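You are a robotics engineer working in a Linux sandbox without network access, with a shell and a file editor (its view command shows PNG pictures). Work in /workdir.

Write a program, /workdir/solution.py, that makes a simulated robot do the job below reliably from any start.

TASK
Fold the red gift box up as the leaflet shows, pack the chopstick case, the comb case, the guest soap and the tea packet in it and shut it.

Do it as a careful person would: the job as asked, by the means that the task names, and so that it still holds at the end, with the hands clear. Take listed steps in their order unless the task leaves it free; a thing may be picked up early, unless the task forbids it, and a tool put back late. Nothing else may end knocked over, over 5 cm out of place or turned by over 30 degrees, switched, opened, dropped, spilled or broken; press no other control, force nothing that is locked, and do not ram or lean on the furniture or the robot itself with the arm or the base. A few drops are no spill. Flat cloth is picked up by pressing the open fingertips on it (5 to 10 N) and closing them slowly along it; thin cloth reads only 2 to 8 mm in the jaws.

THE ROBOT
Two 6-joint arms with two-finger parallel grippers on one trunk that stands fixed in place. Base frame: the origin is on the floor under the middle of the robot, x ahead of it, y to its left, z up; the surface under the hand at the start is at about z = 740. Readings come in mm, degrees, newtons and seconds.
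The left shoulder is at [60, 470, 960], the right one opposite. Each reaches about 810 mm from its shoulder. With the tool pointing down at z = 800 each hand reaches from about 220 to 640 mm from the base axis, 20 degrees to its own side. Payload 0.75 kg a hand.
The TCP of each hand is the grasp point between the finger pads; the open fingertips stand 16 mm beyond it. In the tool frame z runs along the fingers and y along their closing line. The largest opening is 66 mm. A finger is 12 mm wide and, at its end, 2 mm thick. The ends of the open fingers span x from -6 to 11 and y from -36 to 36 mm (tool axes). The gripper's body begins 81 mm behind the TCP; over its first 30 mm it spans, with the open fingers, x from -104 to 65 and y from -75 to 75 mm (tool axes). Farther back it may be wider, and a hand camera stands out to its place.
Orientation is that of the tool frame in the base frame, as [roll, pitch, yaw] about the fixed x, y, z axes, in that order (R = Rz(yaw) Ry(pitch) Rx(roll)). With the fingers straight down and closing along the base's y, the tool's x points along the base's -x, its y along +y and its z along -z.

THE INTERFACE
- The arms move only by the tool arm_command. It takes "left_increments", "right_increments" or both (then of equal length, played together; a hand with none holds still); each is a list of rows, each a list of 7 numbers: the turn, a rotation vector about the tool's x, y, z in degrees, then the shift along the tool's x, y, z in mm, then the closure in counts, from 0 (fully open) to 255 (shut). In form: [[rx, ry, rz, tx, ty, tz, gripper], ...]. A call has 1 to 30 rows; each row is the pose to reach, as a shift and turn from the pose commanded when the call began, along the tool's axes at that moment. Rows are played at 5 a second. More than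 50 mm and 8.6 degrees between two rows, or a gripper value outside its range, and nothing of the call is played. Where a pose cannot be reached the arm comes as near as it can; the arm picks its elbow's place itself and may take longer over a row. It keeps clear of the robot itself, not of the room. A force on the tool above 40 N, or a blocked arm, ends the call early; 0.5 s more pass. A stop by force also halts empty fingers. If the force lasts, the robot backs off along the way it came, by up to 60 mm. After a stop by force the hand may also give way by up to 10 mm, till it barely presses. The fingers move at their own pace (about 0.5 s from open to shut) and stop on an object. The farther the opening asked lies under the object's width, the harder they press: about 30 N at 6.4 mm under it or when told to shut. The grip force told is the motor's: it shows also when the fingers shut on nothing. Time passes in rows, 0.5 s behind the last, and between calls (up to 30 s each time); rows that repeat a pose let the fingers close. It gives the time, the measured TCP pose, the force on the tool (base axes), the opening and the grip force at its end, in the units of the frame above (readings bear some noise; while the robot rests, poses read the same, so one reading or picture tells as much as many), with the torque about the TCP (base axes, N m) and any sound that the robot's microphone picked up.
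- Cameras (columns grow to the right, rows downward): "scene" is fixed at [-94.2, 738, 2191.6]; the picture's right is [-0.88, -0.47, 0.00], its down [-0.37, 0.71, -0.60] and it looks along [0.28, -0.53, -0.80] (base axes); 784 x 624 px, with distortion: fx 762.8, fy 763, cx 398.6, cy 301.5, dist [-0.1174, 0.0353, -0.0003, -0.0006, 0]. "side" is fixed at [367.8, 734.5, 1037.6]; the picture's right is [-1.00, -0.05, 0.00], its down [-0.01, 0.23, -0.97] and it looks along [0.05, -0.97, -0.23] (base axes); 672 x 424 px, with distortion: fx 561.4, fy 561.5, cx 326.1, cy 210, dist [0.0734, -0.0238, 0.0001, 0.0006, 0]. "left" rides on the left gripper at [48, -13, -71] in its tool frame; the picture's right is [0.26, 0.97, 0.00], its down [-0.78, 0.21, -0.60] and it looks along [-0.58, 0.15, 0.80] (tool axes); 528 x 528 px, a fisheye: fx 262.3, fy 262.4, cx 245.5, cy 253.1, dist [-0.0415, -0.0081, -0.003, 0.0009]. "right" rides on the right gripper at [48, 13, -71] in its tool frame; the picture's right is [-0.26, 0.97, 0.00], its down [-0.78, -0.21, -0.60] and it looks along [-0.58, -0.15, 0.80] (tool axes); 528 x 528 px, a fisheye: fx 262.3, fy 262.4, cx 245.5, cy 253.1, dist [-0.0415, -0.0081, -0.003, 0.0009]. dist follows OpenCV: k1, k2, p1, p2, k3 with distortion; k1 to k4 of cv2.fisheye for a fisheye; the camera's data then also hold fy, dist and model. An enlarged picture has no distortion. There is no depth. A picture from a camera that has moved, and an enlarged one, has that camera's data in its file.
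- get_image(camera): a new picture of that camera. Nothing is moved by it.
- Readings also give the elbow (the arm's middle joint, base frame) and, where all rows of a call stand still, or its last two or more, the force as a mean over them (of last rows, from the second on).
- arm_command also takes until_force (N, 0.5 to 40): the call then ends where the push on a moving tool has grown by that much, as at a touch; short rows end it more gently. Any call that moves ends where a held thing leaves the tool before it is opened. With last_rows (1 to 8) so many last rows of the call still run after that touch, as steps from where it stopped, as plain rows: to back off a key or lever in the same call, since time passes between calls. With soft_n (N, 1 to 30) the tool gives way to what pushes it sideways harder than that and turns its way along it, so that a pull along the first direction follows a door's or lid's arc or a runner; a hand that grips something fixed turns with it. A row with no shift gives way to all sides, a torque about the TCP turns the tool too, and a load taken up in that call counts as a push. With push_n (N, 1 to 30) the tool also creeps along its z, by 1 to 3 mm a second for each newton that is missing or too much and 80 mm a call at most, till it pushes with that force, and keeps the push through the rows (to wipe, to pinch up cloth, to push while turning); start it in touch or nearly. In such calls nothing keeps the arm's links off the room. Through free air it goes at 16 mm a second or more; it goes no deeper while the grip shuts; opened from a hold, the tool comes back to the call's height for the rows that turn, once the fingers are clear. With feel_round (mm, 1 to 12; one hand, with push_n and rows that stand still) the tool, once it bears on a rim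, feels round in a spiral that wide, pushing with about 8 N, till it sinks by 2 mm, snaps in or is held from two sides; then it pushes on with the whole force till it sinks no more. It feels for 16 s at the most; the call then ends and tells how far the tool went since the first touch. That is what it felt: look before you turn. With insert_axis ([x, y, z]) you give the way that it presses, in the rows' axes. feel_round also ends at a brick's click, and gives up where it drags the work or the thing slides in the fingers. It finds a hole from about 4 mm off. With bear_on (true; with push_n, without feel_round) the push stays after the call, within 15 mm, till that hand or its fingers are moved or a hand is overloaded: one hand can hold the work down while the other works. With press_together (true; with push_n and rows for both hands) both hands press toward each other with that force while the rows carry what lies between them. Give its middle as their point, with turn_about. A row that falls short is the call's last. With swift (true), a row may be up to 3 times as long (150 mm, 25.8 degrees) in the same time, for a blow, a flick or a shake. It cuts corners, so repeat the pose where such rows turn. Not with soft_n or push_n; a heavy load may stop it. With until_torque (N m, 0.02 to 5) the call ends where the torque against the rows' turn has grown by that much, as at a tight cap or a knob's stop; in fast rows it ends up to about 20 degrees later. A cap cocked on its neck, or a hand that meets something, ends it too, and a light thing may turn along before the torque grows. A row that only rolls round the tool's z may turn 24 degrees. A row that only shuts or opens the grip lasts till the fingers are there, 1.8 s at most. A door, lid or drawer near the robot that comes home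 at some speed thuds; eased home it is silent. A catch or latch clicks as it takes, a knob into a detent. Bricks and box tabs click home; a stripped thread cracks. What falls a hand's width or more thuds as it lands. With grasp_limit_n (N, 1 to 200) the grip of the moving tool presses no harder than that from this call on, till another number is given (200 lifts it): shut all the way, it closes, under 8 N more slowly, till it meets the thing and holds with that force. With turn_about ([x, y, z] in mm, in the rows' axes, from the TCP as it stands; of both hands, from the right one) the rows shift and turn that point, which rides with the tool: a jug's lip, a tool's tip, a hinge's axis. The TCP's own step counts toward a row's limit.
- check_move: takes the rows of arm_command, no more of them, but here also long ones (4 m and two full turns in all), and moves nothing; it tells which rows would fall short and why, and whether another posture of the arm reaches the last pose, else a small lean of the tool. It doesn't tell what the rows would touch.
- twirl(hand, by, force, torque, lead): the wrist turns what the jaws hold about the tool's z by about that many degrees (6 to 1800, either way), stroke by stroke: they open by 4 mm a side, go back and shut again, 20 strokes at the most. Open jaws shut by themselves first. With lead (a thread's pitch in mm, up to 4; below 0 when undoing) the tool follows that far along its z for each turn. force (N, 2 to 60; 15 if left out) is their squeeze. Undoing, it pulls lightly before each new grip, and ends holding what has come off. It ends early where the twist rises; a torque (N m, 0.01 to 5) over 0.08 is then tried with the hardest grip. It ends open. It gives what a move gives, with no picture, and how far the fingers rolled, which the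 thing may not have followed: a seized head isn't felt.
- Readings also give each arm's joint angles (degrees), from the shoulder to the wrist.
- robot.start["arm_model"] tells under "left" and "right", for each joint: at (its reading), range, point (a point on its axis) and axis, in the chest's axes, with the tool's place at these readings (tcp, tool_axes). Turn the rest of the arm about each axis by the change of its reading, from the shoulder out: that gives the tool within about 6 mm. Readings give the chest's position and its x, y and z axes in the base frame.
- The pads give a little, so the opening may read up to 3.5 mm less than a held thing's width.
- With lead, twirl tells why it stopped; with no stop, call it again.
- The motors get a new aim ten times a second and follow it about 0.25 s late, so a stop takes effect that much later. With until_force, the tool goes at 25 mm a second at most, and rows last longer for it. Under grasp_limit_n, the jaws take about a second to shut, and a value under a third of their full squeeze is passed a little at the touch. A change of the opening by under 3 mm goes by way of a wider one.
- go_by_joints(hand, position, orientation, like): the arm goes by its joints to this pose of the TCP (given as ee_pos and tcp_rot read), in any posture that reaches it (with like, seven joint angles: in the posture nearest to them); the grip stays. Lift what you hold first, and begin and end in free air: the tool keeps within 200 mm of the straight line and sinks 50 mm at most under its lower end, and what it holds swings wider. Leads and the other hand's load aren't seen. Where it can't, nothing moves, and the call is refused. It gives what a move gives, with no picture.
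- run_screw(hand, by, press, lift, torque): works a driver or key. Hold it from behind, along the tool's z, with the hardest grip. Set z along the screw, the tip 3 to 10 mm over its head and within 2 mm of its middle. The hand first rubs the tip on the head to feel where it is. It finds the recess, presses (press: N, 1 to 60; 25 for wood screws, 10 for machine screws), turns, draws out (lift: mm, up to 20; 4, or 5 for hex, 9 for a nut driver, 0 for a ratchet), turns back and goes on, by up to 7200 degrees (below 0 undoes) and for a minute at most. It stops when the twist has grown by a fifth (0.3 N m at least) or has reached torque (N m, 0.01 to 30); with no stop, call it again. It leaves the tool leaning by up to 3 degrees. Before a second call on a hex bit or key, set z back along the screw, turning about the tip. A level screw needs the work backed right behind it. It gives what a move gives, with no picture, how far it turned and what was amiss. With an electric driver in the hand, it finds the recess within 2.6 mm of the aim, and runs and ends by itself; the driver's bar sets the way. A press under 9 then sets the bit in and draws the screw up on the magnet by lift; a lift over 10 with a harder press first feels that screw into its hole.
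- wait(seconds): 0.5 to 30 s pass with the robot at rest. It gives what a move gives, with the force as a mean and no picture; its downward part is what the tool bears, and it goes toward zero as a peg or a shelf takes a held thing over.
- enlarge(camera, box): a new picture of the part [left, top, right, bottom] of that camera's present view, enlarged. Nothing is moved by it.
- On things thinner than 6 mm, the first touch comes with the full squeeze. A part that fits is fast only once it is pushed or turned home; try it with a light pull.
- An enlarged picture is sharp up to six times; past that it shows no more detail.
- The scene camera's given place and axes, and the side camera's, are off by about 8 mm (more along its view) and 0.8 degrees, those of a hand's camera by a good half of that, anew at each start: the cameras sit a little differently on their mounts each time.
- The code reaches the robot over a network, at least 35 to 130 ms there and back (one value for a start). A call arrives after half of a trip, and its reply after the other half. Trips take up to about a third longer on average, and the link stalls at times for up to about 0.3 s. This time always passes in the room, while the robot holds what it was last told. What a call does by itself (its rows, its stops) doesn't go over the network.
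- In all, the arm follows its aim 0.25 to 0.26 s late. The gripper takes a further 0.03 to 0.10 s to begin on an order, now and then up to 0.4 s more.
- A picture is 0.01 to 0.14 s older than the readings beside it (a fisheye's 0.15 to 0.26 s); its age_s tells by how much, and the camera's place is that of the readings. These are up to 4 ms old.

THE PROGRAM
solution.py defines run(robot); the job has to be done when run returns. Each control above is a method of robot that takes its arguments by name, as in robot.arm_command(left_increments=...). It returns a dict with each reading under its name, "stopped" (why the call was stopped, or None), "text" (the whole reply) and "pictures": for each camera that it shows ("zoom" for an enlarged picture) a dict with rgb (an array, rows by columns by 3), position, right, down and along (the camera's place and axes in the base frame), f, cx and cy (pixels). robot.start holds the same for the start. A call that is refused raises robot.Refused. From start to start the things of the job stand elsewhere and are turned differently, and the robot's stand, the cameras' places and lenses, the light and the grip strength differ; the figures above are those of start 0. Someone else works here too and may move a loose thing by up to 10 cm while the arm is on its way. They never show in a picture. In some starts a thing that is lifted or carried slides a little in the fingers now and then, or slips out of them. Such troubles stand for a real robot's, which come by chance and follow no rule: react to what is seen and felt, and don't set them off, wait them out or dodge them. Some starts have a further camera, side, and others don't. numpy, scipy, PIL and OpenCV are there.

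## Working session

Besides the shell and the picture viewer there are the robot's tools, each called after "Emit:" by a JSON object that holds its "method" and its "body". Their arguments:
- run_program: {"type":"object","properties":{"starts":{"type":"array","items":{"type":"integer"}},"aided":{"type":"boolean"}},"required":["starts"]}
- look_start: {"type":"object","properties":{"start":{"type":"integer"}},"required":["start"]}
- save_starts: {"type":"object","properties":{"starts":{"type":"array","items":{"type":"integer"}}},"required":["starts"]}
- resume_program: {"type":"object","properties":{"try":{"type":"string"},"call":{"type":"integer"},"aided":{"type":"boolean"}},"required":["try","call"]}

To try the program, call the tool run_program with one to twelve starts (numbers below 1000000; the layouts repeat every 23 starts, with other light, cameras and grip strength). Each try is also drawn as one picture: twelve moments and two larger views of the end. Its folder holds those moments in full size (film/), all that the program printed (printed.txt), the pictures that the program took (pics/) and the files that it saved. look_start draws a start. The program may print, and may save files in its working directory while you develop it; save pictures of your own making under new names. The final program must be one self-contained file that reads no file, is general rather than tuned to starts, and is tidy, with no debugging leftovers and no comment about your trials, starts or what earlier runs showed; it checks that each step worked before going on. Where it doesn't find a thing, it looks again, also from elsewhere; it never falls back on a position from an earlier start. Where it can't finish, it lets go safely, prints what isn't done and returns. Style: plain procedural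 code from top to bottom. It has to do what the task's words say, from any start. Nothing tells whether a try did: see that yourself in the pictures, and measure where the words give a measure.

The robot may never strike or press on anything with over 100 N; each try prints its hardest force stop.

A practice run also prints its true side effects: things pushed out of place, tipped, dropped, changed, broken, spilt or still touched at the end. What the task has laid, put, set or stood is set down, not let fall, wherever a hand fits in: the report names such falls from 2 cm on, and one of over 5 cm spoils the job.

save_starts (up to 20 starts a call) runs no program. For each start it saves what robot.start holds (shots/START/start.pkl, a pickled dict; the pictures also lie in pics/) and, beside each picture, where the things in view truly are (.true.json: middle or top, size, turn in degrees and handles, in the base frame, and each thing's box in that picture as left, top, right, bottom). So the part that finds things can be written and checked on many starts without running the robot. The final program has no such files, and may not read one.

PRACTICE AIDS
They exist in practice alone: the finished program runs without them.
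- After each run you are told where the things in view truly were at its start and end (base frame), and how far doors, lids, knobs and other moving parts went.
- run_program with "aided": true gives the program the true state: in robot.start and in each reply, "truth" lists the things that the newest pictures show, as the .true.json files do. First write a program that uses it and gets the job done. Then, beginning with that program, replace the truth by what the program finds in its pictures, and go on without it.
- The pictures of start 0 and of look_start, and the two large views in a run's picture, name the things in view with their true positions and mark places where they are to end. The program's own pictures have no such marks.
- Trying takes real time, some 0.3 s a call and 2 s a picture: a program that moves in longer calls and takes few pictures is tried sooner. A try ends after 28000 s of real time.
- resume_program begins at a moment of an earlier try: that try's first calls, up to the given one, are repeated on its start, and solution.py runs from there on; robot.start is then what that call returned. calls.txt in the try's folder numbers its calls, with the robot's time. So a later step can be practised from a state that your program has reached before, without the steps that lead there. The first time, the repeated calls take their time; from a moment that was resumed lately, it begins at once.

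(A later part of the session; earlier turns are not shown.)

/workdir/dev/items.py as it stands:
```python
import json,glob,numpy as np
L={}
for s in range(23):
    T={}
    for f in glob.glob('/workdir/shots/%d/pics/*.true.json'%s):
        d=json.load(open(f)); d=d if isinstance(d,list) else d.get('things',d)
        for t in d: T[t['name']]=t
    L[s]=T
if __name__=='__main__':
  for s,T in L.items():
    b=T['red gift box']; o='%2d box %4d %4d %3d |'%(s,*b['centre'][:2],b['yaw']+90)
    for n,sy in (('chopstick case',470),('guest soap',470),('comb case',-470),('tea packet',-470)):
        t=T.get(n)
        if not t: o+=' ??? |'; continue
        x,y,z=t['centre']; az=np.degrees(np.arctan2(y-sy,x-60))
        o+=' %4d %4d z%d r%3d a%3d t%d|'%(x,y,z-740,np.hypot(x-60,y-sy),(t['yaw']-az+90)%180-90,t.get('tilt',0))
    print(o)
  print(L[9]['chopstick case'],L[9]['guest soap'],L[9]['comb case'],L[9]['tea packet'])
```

```bash
cd /workdir; cat dev/devtools.py dry.py lg.sh; cat dev/vd.py; ls dev; ls runs | tail -5
```

```text
# ---- dev only
import pickle, json, os
np.set_printoptions(precision=1, suppress=True, linewidth=200)
class Counting:
    def __init__(s, robot): s.r=robot; s.n=0; s.start=robot.start; s.Refused=robot.Refused; s.truth={}; s.log=[]; s.eat(robot.start)
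    def eat(s, r):
        for t in r.get('truth') or []:
            o=s.truth.get(t['name'])
            if o and 'centre' in t and t['name']!='red gift box' and 'now' not in t and np.linalg.norm(np.subtract(o['centre'],t['centre']))>4 and not STATE.get('carrying'): print('  MOVED',s.n,t['name'],o['centre'],o.get('yaw'),'->',t['centre'],t.get('yaw'))
            s.truth[t['name'].replace('red gift box ','').replace(' wall','').replace('lid wing','wing').replace(' flap','')]=dict(t,n=s.n)
    def __getattr__(s, k):
        f=getattr(s.r,k)
        def g(**kw):
            s.n+=1; r=f(**kw); s.eat(r)
            if 'left_force' in r:
                old=STATE['reply']; STATE['reply']=r
                with open('log.pkl','ab') as fh: pickle.dump((s.n,k,{h:dict(sent=ARM[h]['sent'],aim=ARM[h]['aim'],heading=ARM[h]['heading'],q=read_joints(h),F=r[h+'_force'],T=r[h+'_ft_torque'],gap=r[h+'_finger_gap']) for h in SIDE}),fh)
                STATE['reply']=old
            if r.get('stopped'): print('STOPPED', s.n, r['stopped'])
            for l in r['text'].split('\n'):
                if 'sound' in l or 'heard' in l or 'click' in l or 'short' in l: print('  TEXT', s.n, l)
            return r
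        return g
def truth(label='', names=None):
    R=STATE['robot']; T=R.truth; b=T.get('red gift box')
    s=' '.join('%s=%.0f%s'%(n.replace('left ','L').replace('right ','R').replace(' ',''),t['now'],'' if t['n']>=R.n-1 else '?') for n,t in sorted(T.items()) if 'now' in t and (abs(t['now'])>1.5))
    print('[%d %.0fs] %s |'%(R.n,STATE['reply']['clock'],label), b and (b['centre'],b['yaw']+90,b['tilt']), s)
def where(h):
    r=STATE['reply']; print('     ',h,'tip',in_box(tip(h)[0]),'aim',in_box(aim(h)[0]),'F',rot(Z,-BOX['yaw'])@r[h+'_force'],'gap',r[h+'_finger_gap'])
def checkpoint(name):
    R=STATE['robot']
    pickle.dump(dict(ARM=ARM,BOX=BOX,STATE={k:v for k,v in STATE.items() if k!='robot'},n=R.n,truth=R.truth),open('cp_%s.pkl'%name,'wb')); print('CHECKPOINT',name,R.n)
def restore(robot,path):
    d=pickle.load(open(path,'rb')); R=Counting(robot); begin(R); R.n=d['n']; R.truth=d['truth']
    choose_park(); [ARM[h].update(d['ARM'][h]) for h in SIDE]; BOX.update(d['BOX']); STATE.update(d['STATE']); STATE['robot']=R; STATE.setdefault('clicks',0); STATE.setdefault('carrying',False)
    STATE['fish']=dict(model='fisheye',f=262.3,fy=262.4,cx=255,cy=258,dist=[-0.0415,-0.0081,-0.003,0.0009])
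def snap(label,cam='scene',half=260,centre=None):
    R=STATE['robot']; p=STATE['fixed'][cam]; c=at(30,0,40) if centre is None else centre
    q=project(p,c); w=half*p['f']/np.linalg.norm(c-p['pose'][1]); H,W=p['shape']; hh=w*H/W
    im=R.enlarge(camera=cam,box=[int(max(0,q[0]-w)),int(max(0,q[1]-hh)),int(min(W,q[0]+w)),int(min(H,q[1]+hh))])['pictures']['zoom']['rgb']
    im=np.ascontiguousarray((255*(im/255.)**0.7).astype(np.uint8)[:,:,::-1]); cv2.putText(im,'%d %s'%(R.n,label),(8,30),0,1.0,(0,255,255),2)
    cv2.imwrite('snap_%04d.jpg'%R.n,im); truth(label)
def dev_begin(robot):
    begin(Counting(robot)); STATE['fish']={k:v for k,v in robot.start['pictures']['right'].items() if k!='rgb'}
    STATE['fixed']={c:dict({k:v for k,v in p.items() if k!='rgb'},pose=camera_pose(p),shape=p['rgb'].shape[:2]) for c,p in robot.start['pictures'].items() if c not in SIDE}
def snaph(label,hand,point,half=44):
    R=STATE['robot']; p=dict(STATE['fish']); q=project(p,point,hand_camera(hand,read_joints(hand))); q=np.clip(q,half,527-half)
    im=R.enlarge(camera=hand,box=[int(q[0]-half),int(q[1]-half),int(q[0]+half),int(q[1]+half)])['pictures']['zoom']['rgb']
    im=np.ascontiguousarray((255*(im/255.)**0.6).astype(np.uint8)[:,:,::-1]); cv2.putText(im,'%d %s'%(R.n,label),(8,30),0,1.0,(0,255,255),2)
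    cv2.imwrite('snap_%04d.jpg'%R.n,im)
def ang(name): return STATE['robot'].truth.get(name,{}).get('now')
def look(hand,*names):
    dump('look',hand); sync_box()
    if 'DRY' in globals(): return
    T=STATE['robot'].truth
    for n in names:
        if n in T and T[n]['n']>=STATE['robot'].n-4: BOX[n]=T[n]['now']
def blend(name=None,to=None):
    STATE['blend']=name and (name,BOX.get(name,0),to)
def dry_clicks():
    if 'DRY' in globals(): STATE['clicks']=2
def zoom_at(c,half=260):
    R=STATE['robot']; p=STATE['fixed']['scene']
    q=project(p,c); w=half*p['f']/np.linalg.norm(c-p['pose'][1]); H,W=p['shape']; hh=w*H/W
    z=R.enlarge(camera='scene',box=[int(max(0,q[0]-w)),int(max(0,q[1]-hh)),int(min(W,q[0]+w)),int(min(H,q[1]+hh))])['pictures']['zoom']
    z['camera']='zoom'; z['pose']=camera_pose(z); return z
def dump(label,hand=None):
    if 'DRY' in globals(): return
    R=STATE['robot']; pics=[zoom_at(at(30,0,50),300)]
    if hand: pics.append(take(hand))
    else: pics+=[take('scene'),take('left'),take('right')]
    for p in pics: p['rgb']=cv2.imencode('.png',p['rgb'],[cv2.IMWRITE_PNG_COMPRESSION,1])[1]
    pickle.dump(dict(label=label,mark=STATE.get('phase'),pics=pics,BOX=dict(BOX),truth=R.truth,n=R.n,q={h:read_joints(h) for h in SIDE},ARM={h:{k:ARM[h][k] for k in ('offset','shift','mount','grip')} for h in SIDE}),open('dump_%04d.pkl'%R.n,'wb'))
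    truth(label)
_print=print
def print(*a,**k):
    if 'DRY' in globals(): return
    with open('dev.txt','a') as f: _print(*a,file=f,**k)
def sync_box():
    T=STATE['robot'].truth; b=T['red gift box']; BOX.update(x=b['centre'][0],y=b['centre'][1],yaw=b['yaw']+90)
def mark(name): STATE['mark']=name
def bring(x,y,yaw):
    if "DRY" in globals(): slide_box(x,y,yaw); return
    for k in range(3):
        sync_box()
        if np.hypot(BOX['x']-x,BOX['y']-y)<8 and abs(BOX['yaw']-yaw)<3.5: break
        slide_box(x,y,yaw); print('   hands say %.0f %.0f %.1f'%(BOX['x'],BOX['y'],BOX['yaw']),end=' '); truth('slid')
    sync_box()
def boot(robot):
    if RESUME: restore(robot,RESUME)
    else:
        dev_begin(robot)
        if 'DRY' in globals(): sync_box()
        choose_park()
        for h in SIDE: jump(h,PARK[h],tool(0,0,0))
def rep(l,hand,*names):
    b=STATE['robot'].truth['red gift box']; r=STATE['reply']
    print('  [%d] %s'%(STATE['robot'].n,l),in_box(tip(hand)[0]),'F',rot(Z,-BOX['yaw'])@r[hand+'_force'],' '.join('%s=%s%s'%(n.replace('left ','L').replace('right ','R'),ang(n),'' if STATE['robot'].truth.get(n,{}).get('n',0)>=STATE['robot'].n else '?') for n in names),b['centre'],b['yaw']+90,b['tilt'],'gap',r[hand+'_finger_gap'])
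def steps(hand,name,items,speed=60,names=(),**k):
    for a,pose in items:
        old=BOX.get(name,0); BOX[name]=a
        STATE['blend']=(name,old,a); mark('%s %s'%(name,a) if a>=old else '%s back %s'%(name,a))
        move(hand,[pose],speed,**k); STATE['blend']=None; rep('%s %s'%(name,a),hand,name,*names)
def state(**k): BOX.update({n.replace('_',' '):v for n,v in k.items()})
def flap(hand,a,b,c=0): BOX.update({hand+' outer':a,hand+' top':b,hand+' inner':c})
def repf(l,hand): rep(l,hand,*[hand+' '+n for n in ('outer','top','inner')])
def phase(name):
    """checkpoint; True if the phase is to be run"""
    global SKIP
    if SKIP and name!=SKIP: return False
    if not SKIP and 'DRY' not in globals(): checkpoint(name)
    SKIP=None; mark(name); STATE['phase']=name; return True
def item_truth(n):
    t=STATE['robot'].truth[n]; return dict(x=t['centre'][0],y=t['centre'][1],yaw=t['yaw'])
def save_pics(name,pics,**k):
    out=[]
    for p in pics:
        p={a:b for a,b in p.items() if a not in ('red','green','evidence','colours')}; p['rgb']=cv2.imencode('.png',p['rgb'],[cv2.IMWRITE_PNG_COMPRESSION,1])[1]; out.append(p)
    R=STATE['robot']; pickle.dump(dict(pics=out,BOX=dict(BOX),truth=R.truth,ARM=ARM,n=R.n,err=STATE['scene error'],**k),open(name+'.pkl','wb'))
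"""Dry run of solution.py against a kinematics-only stand-in: crashes, reach, clearances. usage: dry.py start [panels]"""
import sys,os,pickle,runpy,json,glob,numpy as np
from scipy.spatial.transform import Rotation as Rot
sys.path.insert(0,'/workdir/dev'); import geo,cv2
os.makedirs('/tmp/dry',exist_ok=True); os.chdir('/tmp/dry')
G=runpy.run_path('/workdir/solution.py'); G=G['run'].__globals__
start=int(sys.argv[1]) if len(sys.argv)>1 else 11
class Fake:
    class Refused(Exception): pass
    def __init__(s):
        s.start=pickle.load(open(f'/workdir/shots/{start}/start.pkl','rb')); s.t=0; s.last=dict(s.start)
        s.start['truth']=json.load(open(f'/workdir/shots/{start}/pics/000_scene.true.json'))['things']
    def reply(s,dt):
        s.t+=dt; r=dict(s.last,clock=s.t,text='',stopped=None,truth=[])
        for h,a in G['ARM'].items():
            q=a['aim']; p,R=G['chain'](h,q)[:2]; k=-G['SIDE'][h]
            r[h+'_ee_pos']=p.tolist(); r[h+'_tcp_rot']=Rot.from_matrix(R).as_euler('xyz',degrees=True).tolist()
            j=q*[k,1,1,k,1,k]; r[h+'_joint angles']=[j[0],j[1],0,*j[2:]]; r[h+'_finger_gap']=66*(1-a['grip']/255)
        return r
    def arm_command(s,**k):
        for h in ('left','right'):
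            rows=k.get(h+'_increments')
            if rows:
                n=len(rows); assert n<=30; a=np.vstack([np.zeros(7),rows])
                assert np.linalg.norm(np.diff(a[:,3:6],axis=0),axis=1).max()<50
        return s.reply(n*0.2+0.6)
    def wait(s,seconds): return s.reply(seconds)
    def go_by_joints(s,hand,position,orientation,like=None):
        G['ARM'][hand]['aim']=G['solve_joints'](hand,np.array(position),Rot.from_euler('xyz',orientation,degrees=True).as_matrix(),np.array([0,0,90,0,60,0]))
        return s.reply(2.4)
    def get_image(s,camera): s.t+=2; return dict(text='',pictures={camera:dict(s.start['pictures'][camera])})
    def enlarge(s,camera,box): s.t+=2; return dict(text='',pictures={'zoom':dict(s.start['pictures'][camera])})
f=Fake(); WORST={}; JR={}; SH=[]
play=G['play']
def hands_now(qs): return {h:(*G['tip_at'](h,qs[h]),66*(1-G['ARM'][h]['grip']/255)) for h in qs}
KEEP=np.zeros((640,1280),np.uint8)
def sweep(m):
    if 'k' not in sys.argv[2:] or m in ('','cal','slide') or m in G['ITEMS'] or m=='pack': return
    for n in geo.names:
        if n in geo.FIX or n=='leaflet': continue
        R,t=geo.POSE[n]; P=geo.G[n]@R.T+t; lim=740+32
        lo,hi=P[P[:,2]<lim],P[P[:,2]>=lim]
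        if not len(lo): continue
        pts=[*lo]+[a+(b-a)*(lim-a[2])/(b[2]-a[2]) for a in lo for b in hi]
        px=np.int32([[640-p[1],800-p[0]] for p in pts]); cv2.fillConvexPoly(KEEP,cv2.convexHull(px),255)
def checked(rows,grips=None,*a,**k):
    ARM=G['ARM']; m=G['STATE'].get('mark','')
    for h,g in (grips or {}).items(): ARM[h]['grip']=g
    last={h:ARM[h]['aim'] for h in ARM}
    N=max(len(r) for r in rows.values())
    for i in range(N):
        if G['STATE'].get('blend'): n,a0,a1=G['STATE']['blend']; G['BOX'][n]=a0+(a1-a0)*(i+1)/N
        qs={h:(rows[h][min(i,len(rows[h])-1)] if h in rows else ARM[h]['aim']) for h in ARM}
        for key,d in geo.clear(G['BOX'],hands_now(qs),20).items():
            if key[0][1:] in ('fp','fm') and (key[1]=='table' or key[1] in G['PANELS']) and ('f' not in sys.argv[2:] or {'L':'left','R':'right'}[key[0][0]] not in rows): continue
            if key[1] in G['PANELS'] and d>5: continue
            w=WORST.setdefault(m,{}); w[key]=min(w.get(key,99),d)
        sweep(m)
        for h in rows:
            JR.setdefault(m,{}).setdefault(h,[]).append(np.r_[qs[h],np.abs(qs[h]-last[h]).max()])
        last=qs
    return play(rows,grips,*a,**k)
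G['play']=checked
def snap(label,*a,**k):
    im=geo.draw(G['BOX'],hands_now({h:G['ARM'][h]['aim'] for h in G['ARM']}),views=((180,90),(-90,0),(180,0)),scale=0.7,size=(270,260)); cv2.putText(im,str(label),(5,18),0,.6,(0,0,0),1); SH.append(im)
for n in ('where','truth','snaph','checkpoint','print','rep','repf'): G[n]=lambda *a,**k:None
G['snap']=snap
G['take']=lambda c:None
sb=G['sync_box']; G['sync_box']=lambda *a: sb() if G['BOX']['x']==0 else None
G['calibrate']=G['touch_blank']=lambda h:(8,0)
G['DRY']=True
try: G['run'](f); print('dry ok, time',round(f.t))
finally:
    for m in JR:
        print(m,' '.join('%s/%s:%.0f'%(a,b.replace(' ',''),d) for (a,b),d in WORST.get(m,{}).items()),end='')
        for h,q in JR[m].items():
            q=np.array(q); w=[t for t,c in (('SH %d'%q[:,1].max(),q[:,1].max()>60),('ELBOW %d'%q[:,2].min(),q[:,2].min()<40),('PITCH %d'%q[:,4].min(),q[:,4].min()<27),('PITCH %d'%q[:,4].max(),q[:,4].max()>118),('SPIN %d'%np.abs(q[:,5]).max(),np.abs(q[:,5]).max()>160),('ROLL %d'%np.abs(q[:,3]).max(),np.abs(q[:,3]).max()>150),('STEP %d'%q[:,6].max(),q[:,6].max()>13)) if c]
            if w: print('  !!',h,*w,end='')
        print()
    if 'k' in sys.argv[2:]: cv2.imwrite('/workdir/pics/keep.png',KEEP)
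    if SH:
        if len(SH)%2: SH.append(SH[0]*0)
        cv2.imwrite('/workdir/pics/g.png',np.vstack([np.hstack(SH[i:i+2]) for i in range(0,len(SH),2)]))
#!/bin/bash
# lg.sh run from to [pattern]
grep -v -E "MOVED|^ *File|^ *[~^]" runs/$1/dev.txt | awk -v a=$2 -v b=$3 '{ if (match($0,/\[[0-9]+/)) { n=substr($0,RSTART+1,RLENGTH-1)+0; if ($0 ~ /^ *(hands.*)?\[[0-9]+/) cur=n } if (cur>=a && cur<=b) print }' | sed -E 's/\.0,/,/g; s/, 74[01]\.0\]/]/; s/ +/ /g; s/\[ /[/g; s/ [A-Za-z]+=[-0-9.]+\?//g' | grep -E "${4:-.}" | cut -c1-170
"""vd.py run:call:index ... -> pics/v.png"""
import cv2,numpy as np,pickle,glob,sys
ims=[]; H=int(sys.argv[1])
for a in sys.argv[2:]:
    r,n,i=a.split(':'); fs=sorted(glob.glob('/workdir/runs/*%s/dump_*.pkl'%r)); fs=[f for f in fs if f.split('/')[3]==fs[-1].split('/')[3]]
    f=min(fs,key=lambda f:abs(int(f[-8:-4])-int(n))); d=pickle.load(open(f,'rb'))
    im=cv2.imdecode(d['pics'][int(i)]['rgb'],1)[:,:,::-1]; im=cv2.resize((255*(im/255.)**0.7).astype(np.uint8),(int(H*im.shape[1]/im.shape[0]),H),interpolation=cv2.INTER_AREA)
    cv2.putText(im,'%s %s'%(r,f[-8:-4]),(5,20),0,.6,(0,255,255),2); ims.append(im)
rows=[[]]
for im in ims:
    if sum(i.shape[1] for i in rows[-1])+im.shape[1]>1700: rows.append([])
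    rows[-1].append(im)
rows=[np.hstack(r) for r in rows]; W=max(r.shape[1] for r in rows)
cv2.imwrite('/workdir/pics/v.png',np.vstack([np.pad(r,((0,0),(0,W-r.shape[1]),(0,0))) for r in rows]))
b1.py
b2.py
b3.py
b4.py
b5.py
b6.py
b7.py
base0.py
best.py
box.py
cam.py
conf.py
devtools.py
e1.py
e2.py
e3.py
fit_008_start5.pkl
fit_008_start9.pkl
geo.py
items.py
kin.py
lg.py
lib.py
m.py
mv.py
p1.py
p2.py
p3.py
p4.py
p5.py
p6.py
p7.py
pr.py
stiff.py
t1.py
t2.py
t3.py
t4.py
t5.py
t6.py
t7.py
tl.py
vd.py
x1.py
x1_grasp_pitch.py
x2.py
x3.py
x4.py
x4_fork.py
x5.py
x6.py
x7.py
x8.py
x9.py
y1.py
y2.py
z1.py
060_start59
060_start62
060_start65
060_start66
060_start67
```

```bash
cd /workdir; cat dev/geo.py; python3 dev/items.py; cat dev/p1.py
```

```text
"""Clearances between grippers, panels and fixed things (MuJoCo used only as a distance engine)."""
import sys,numpy as np,mujoco,cv2
sys.path.insert(0,'/workdir/dev')
import lib
from scipy.spatial.transform import Rotation as Rot
from scipy.spatial import ConvexHull
def boxv(x0,x1,y0,y1,d0,d1): return [(x,y,-d) for x in (x0,x1) for y in (y0,y1) for d in (d0,d1)]
def finger(s):
    sec=[(0,5,1.5),(46,21.5,22),(66,28,27),(88,22,27)]
    return [(a*w,s*y,-d) for d,w,t in sec for a in (-1,1) for y in (0,t)]
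def pieces(h):
    s=lib.SIDE[h]
    return {'fp':finger(1),'fm':finger(-1),'rail':boxv(-23,17,-76,76,88,118),'wrist':boxv(-33,27,-36,36,118,235),
      'fish':boxv(15,62,-13*s-13,-13*s+13,85,112),'dummy':boxv(-113,-65,-23,23,115,158),'strut':boxv(-70,-20,-12,12,125,160)}
def hull(pts): return np.array(pts,float)
G={}
for h in lib.SIDE:
    for n,v in pieces(h).items(): G[h[0].upper()+n]=hull(v)
    G[h[0].upper()+'fore']=hull([(x,y,z) for x in (0,300) for y in (-24,24) for z in (-24,24)])
for n,p in lib.PANELS.items(): G[n]=hull([(u,v,w) for u,v in p[3] for w in (-.75,.75)])
FIX={'table':(215,900,-800,800,700,740),'plate':(-200,183,-604,604,790,832),'post1':(314,336,284,306,740,820),'post2':(404,426,284,306,740,820),'board':(525,560,220,400,740,885)}
for n,(a,b,c,d,e,f) in FIX.items(): G[n]=hull([(x,y,z) for x in (a,b) for y in (c,d) for z in (e,f)])
G['leaflet']=hull([(x,y,z) for y in (-290,200) for x,z in ((655,740),(670,740),(770,1060),(785,1060))])
names=list(G)
xml='<mujoco><asset>'+''.join('<mesh name="m%d" vertex="%s"/>'%(i,' '.join('%g'%x for x in G[n].ravel()/1000)) for i,n in enumerate(names))+'</asset><worldbody>'+''.join('<body mocap="true"><geom type="mesh" mesh="m%d"/></body>'%i for i in range(len(names)))+'</worldbody></mujoco>'
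M=mujoco.MjModel.from_xml_string(xml); D=mujoco.MjData(M); POSE={n:(np.eye(3),np.zeros(3)) for n in names}
def put(n,R,t):
    i=names.index(n); POSE[n]=(R,t); D.mocap_pos[i]=t/1000; D.mocap_quat[i]=np.roll(Rot.from_matrix(R).as_quat(),1)
def pose(box,hands):
    Q,c=box.get('tip',(np.eye(3),np.zeros(3)))
    for n,(R,t) in lib.frames(box).items(): put(n,Q@R,c+Q@(t-c))
    for h,(p,R,gap) in hands.items():
        k=h[0].upper()
        for n in pieces(h): put(k+n,R,p+R@np.array([0,{'fp':gap/2,'fm':-gap/2}.get(n,0),0]))
        q=lib.solve_joints(h,p-R@lib.TIP,R,lib.vec(0,0,90,0,60,0))
        if q is None: put(k+'fore',np.eye(3),lib.vec(0,0,3000)); continue
        pts=lib.chain(h,q)[2]; a=lib.unit(pts[4]-pts[2]); b=lib.unit(np.cross(lib.Z,a)); put(k+'fore',np.stack([a,b,np.cross(a,b)],1),pts[2])
    mujoco.mj_kinematics(M,D)
def clear(box,hands,limit=25,panels=True):
    pose(box,hands); out={}
    own={h:[n for n in names if n[0]==h[0].upper()] for h in hands}
    pairs=[(a,b) for h in hands for a in own[h] for b in list(FIX)+['leaflet']+(list(lib.PANELS) if panels else [])]
    if len(hands)==2: pairs+=[(a,b) for a in own['left'] for b in own['right']]
    for a,b in pairs:
        i,j=names.index(a),names.index(b)
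        if np.linalg.norm(D.geom_xpos[i]-D.geom_xpos[j])>M.geom_rbound[i]+M.geom_rbound[j]+limit/1000: continue
        d=mujoco.mj_geomDistance(M,D,i,j,limit/1000,None)*1000
        if d<limit-1e-6 and d!=0: out[a,b]=d
    return out
def draw(box,hands,views=((0,90),(90,0),(180,0)),scale=1.1,size=(500,420),centre=None):
    pose(box,hands); ims=[]; c=np.array([box['x']+20,box['y'],830]) if centre is None else centre
    for az,el in views:
        a,e=np.radians([az,el]); f=-np.array([np.cos(a)*np.cos(e),np.sin(a)*np.cos(e),np.sin(e)]); r=np.array([-np.sin(a),np.cos(a),0]); u=np.cross(r,f)
        im=np.full((size[1],size[0],3),245,np.uint8); items=[]
        for n in names:
            if n[0] in 'LR' and {'L':'left','R':'right'}[n[0]] not in hands: continue
            R,t=POSE[n]; P=G[n]@R.T+t-c; items.append((-1e9*(n=='table')-(P@f).mean(),n,np.stack([P@r,-P@u],1)*scale+np.array(size)/2))
        for _,n,P in sorted(items,key=lambda x:x[0]):
            H=cv2.convexHull(np.int32(P*8)); col=(60,60,220) if n in lib.PANELS else (200,120,40) if n[0]=='L' else (60,160,60) if n[0]=='R' else (170,170,170)
            o=im.copy(); cv2.fillConvexPoly(o,H,col,cv2.LINE_AA,3); im=cv2.addWeighted(o,.35,im,.65,0); cv2.polylines(im,[H],True,tuple(x//2 for x in col),1,cv2.LINE_AA,3)
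        ims.append(im)
    return np.hstack(ims)
 0 box  388 -198 -19 |  323  181 z8 r390 a  4 t0|  525   72 z9 r612 a 64 t0|  441 -465 z8 r381 a-15 t0|  553 -480 z9 r493 a  4 t0|
 1 box  371 -160  -5 |  406  178 z8 r452 a 20 t0|  341  293 z9 r332 a 27 t0|  572 -459 z8 r512 a-77 t0|  559 -361 z9 r510 a-16 t0|
 2 box  402 -102 -37 |  324  193 z8 r382 a-79 t0|  502  108 z11 r571 a-67 t3|  300 -528 z8 r246 a-50 t0|  413 -440 z9 r354 a-36 t0|
 3 box  354 -122  29 |  342  250 z8 r357 a-13 t0|  521  156 z9 r557 a-52 t0|  422 -419 z8 r365 a  5 t0|  587 -398 z9 r531 a 14 t0|
 4 box  374 -106  27 |  261  217 z8 r323 a-35 t0|  610   84 z10 r671 a 75 t2|  298 -530 z8 r245 a 51 t0|  474 -404 z9 r419 a  3 t0|
 5 box  363 -113 -10 |  397  193 z8 r436 a 62 t0|  406  285 z9 r392 a 59 t0|  296 -409 z8 r243 a-89 t0|  441 -380 z9 r391 a 10 t0|
 6 box  325  -95   3 |  380  208 z8 r413 a-79 t0|  544  100 z9 r609 a-58 t0|  463 -514 z8 r405 a-63 t0|  552 -351 z9 r506 a-13 t0|
 7 box  345  -85  30 |  396  224 z8 r416 a 29 t0|  518  134 z10 r568 a-11 t2|  282 -401 z8 r232 a-82 t0|  459 -384 z9 r408 a 68 t0|
 8 box  406 -130 -32 |  602   90 z8 r661 a  0 t0|  455  140 z9 r514 a-28 t0|  362 -393 z8 r311 a 62 t0|  682 -351 z9 r633 a  2 t0|
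 9 box  362 -110  -2 |  322  215 z8 r365 a  0 t0|  538  106 z9 r600 a-54 t0|  309 -510 z8 r252 a 45 t0|  552 -375 z9 r501 a 87 t0|
10 box  369  -85  22 |  326  253 z8 r343 a 40 t0|  592  150 z9 r620 a-53 t0|  400 -446 z8 r340 a 41 t0|  592 -260 z9 r571 a 13 t0|
11 box  340  -68 -24 |  393  214 z8 r420 a-24 t0|  554  142 z9 r592 a-46 t0|  331 -492 z8 r271 a-73 t0|  572 -325 z9 r532 a-24 t0|
12 box  349 -140  32 |  331  254 z8 r346 a-87 t0|  525  131 z9 r575 a 60 t0|  529 -472 z8 r469 a-76 t0|  389 -413 z9 r333 a 52 t0|
13 box  344  -84  -8 |  555  127 z8 r602 a 88 t0|  390  191 z9 r432 a-69 t0|  496 -406 z8 r440 a 80 t0|  288 -428 z9 r231 a-49 t0|
14 box  356 -157 -30 |  342  232 z8 r369 a 22 t0|  573  113 z9 r624 a  4 t0|  288 -518 z8 r232 a 87 t0|  578 -415 z9 r520 a 29 t0|
15 box  353  -89 -27 |  365  226 z8 r390 a 57 t0|  584  107 z9 r637 a-24 t0|  396 -340 z8 r360 a 18 t0|  587 -325 z9 r546 a-59 t0|
16 box  351 -118  -8 |  579  137 z8 r616 a 86 t0|  293  176 z9 r375 a 26 t0|  437 -411 z8 r381 a  0 t0|  473 -508 z9 r414 a 67 t0|
17 box  377  -44 -21 |  419  248 z8 r422 a 88 t0|  535  134 z9 r581 a-18 t0|  341 -398 z8 r290 a 80 t0|  544 -312 z9 r509 a-11 t0|
18 box  355  -90 -29 |  388  246 z8 r397 a 34 t0|  577  145 z9 r610 a 75 t0|  558 -391 z8 r504 a-18 t0|  335 -456 z9 r275 a-19 t0|
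19 box  340 -159 -22 |  463  164 z8 r506 a-30 t0|  601  106 z9 r652 a 69 t0|  558 -307 z10 r523 a -1 t0|  585 -427 z9 r526 a-58 t0|
20 box  368 -181 -13 |  363  216 z8 r395 a -4 t0|  604   91 z9 r663 a 28 t0|  435 -442 z8 r376 a 36 t0|  589 -301 z11 r555 a  8 t0|
21 box  362 -182  33 |  386  152 z8 r455 a 41 t0|  333  262 z9 r343 a 32 t0|  308 -419 z8 r253 a-43 t0|  590 -396 z9 r535 a 57 t0|
22 box  370  -95  31 |  339  176 z8 r405 a 53 t0|  451  260 z9 r443 a-60 t0|  590 -310 z8 r553 a-69 t0|  350 -512 z9 r293 a 11 t0|
{'name': 'chopstick case', 'centre': [322.0, 215.0, 748.0], 'size': [140.0, 26.0, 17.0], 'yaw': -45.0, 'tilt': 0, 'foot_top_z': [740.0, 757.0], 'box': [304, 148, 390, 212]} {'name': 'guest soap', 'centre': [538.0, 106.0, 749.0], 'size': [62.0, 40.0, 18.0], 'yaw': 88.0, 'tilt': 0, 'foot_top_z': [740.0, 758.0], 'box': [229, 259, 267, 286]} {'name': 'comb case', 'centre': [309.0, -510.0, 748.0], 'size': [85.0, 36.0, 16.0], 'yaw': -144.0, 'tilt': 0, 'foot_top_z': [740.0, 756.0], 'box': [-18, 109, 9, 155]} {'name': 'tea packet', 'centre': [552.0, -375.0, 749.0], 'size': [58.0, 42.0, 18.0], 'yaw': 98.0, 'tilt': 0, 'foot_top_z': [740.0, 758.0]}
import sys,glob,pickle,time,cv2,numpy as np
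sys.path.insert(0,'/workdir/dev'); import lib; from lib import *
np.set_printoptions(precision=1,suppress=True,linewidth=200)
def load(f):
    d=pickle.load(open(f,'rb'))
    for p in d['pics']: p['rgb']=cv2.imdecode(p['rgb'],1)
    return d
def tbox(d):
    b=d['truth']['red gift box']; return dict(x=b['centre'][0],y=b['centre'][1],yaw=b['yaw']+90)
def overlay(p,box,pose):
    im=np.ascontiguousarray((255*(p['rgb']/255.)**0.7).astype(np.uint8)[:,:,::-1]); R,t=rim_frames(box)
    px=np.int32(np.clip(project(p,np.einsum('nij,nj->ni',R,RIM_CORNER)+t,pose),-2000,2000)*16)
    for ring in np.split(px,np.flatnonzero(np.diff(RIM_PANEL))+1): cv2.polylines(im,[ring],True,(255,255,0),1,cv2.LINE_AA,4)
    return im
if __name__=='__main__':
  rng=np.random.default_rng(0)
  for r in sys.argv[1:]:
    fs=sorted(glob.glob('/workdir/runs/%s/dump_*.pkl'%r)); d=load(fs[0]); BOX.update(dict.fromkeys(BOX,0.),**tbox(d))
    z=d['pics'][0]; t0=time.process_time()
    x,C,n=match([z],{},[vec(10,10,10,.8,.8,.8)]); err=x[len(BOX):]; print(r,'scene',err,np.sqrt(np.diag(C))[len(BOX):],n,'%.2fs'%(time.process_time()-t0))
    for f in fs[1:]:
        d=load(f)
        if d['label']!='look': continue
        z=d['pics'][0]; z['pose']=corrected(z['pose'],err); T=tbox(d)
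        BOX.update({k:v for k,v in d['BOX'].items() if k in BOX}); BOX.update(x=T['x']+rng.normal()*5,y=T['y']+rng.normal()*5,yaw=T['yaw']+rng.normal()*2)
        sp=dict.fromkeys(CREASES,3); sp.update(x=8,y=8,yaw=3.5,front=8,back=8); t0=time.process_time()
        x,C,n=match([z],sp,[np.full(6,1e-3)]); b=dict(zip(BOX,x)); sd=dict(zip(BOX,np.sqrt(np.diag(C))))
        print('  %d %-16s n%3d'%(d['n'],d['mark'],n),vec(*[b[k]-T[k] for k in T]),' '.join('%s %.0f/%.0f'%(k.replace('left ','L').replace('right ','R'),b[k],d['truth'][k]['now']) for k in CREASES if k in d['truth'] and d['truth'][k]['n']>=d['n']-1 and abs(b[k]-d['truth'][k]['now'])>2.5),'%.2fs'%(time.process_time()-t0))
```

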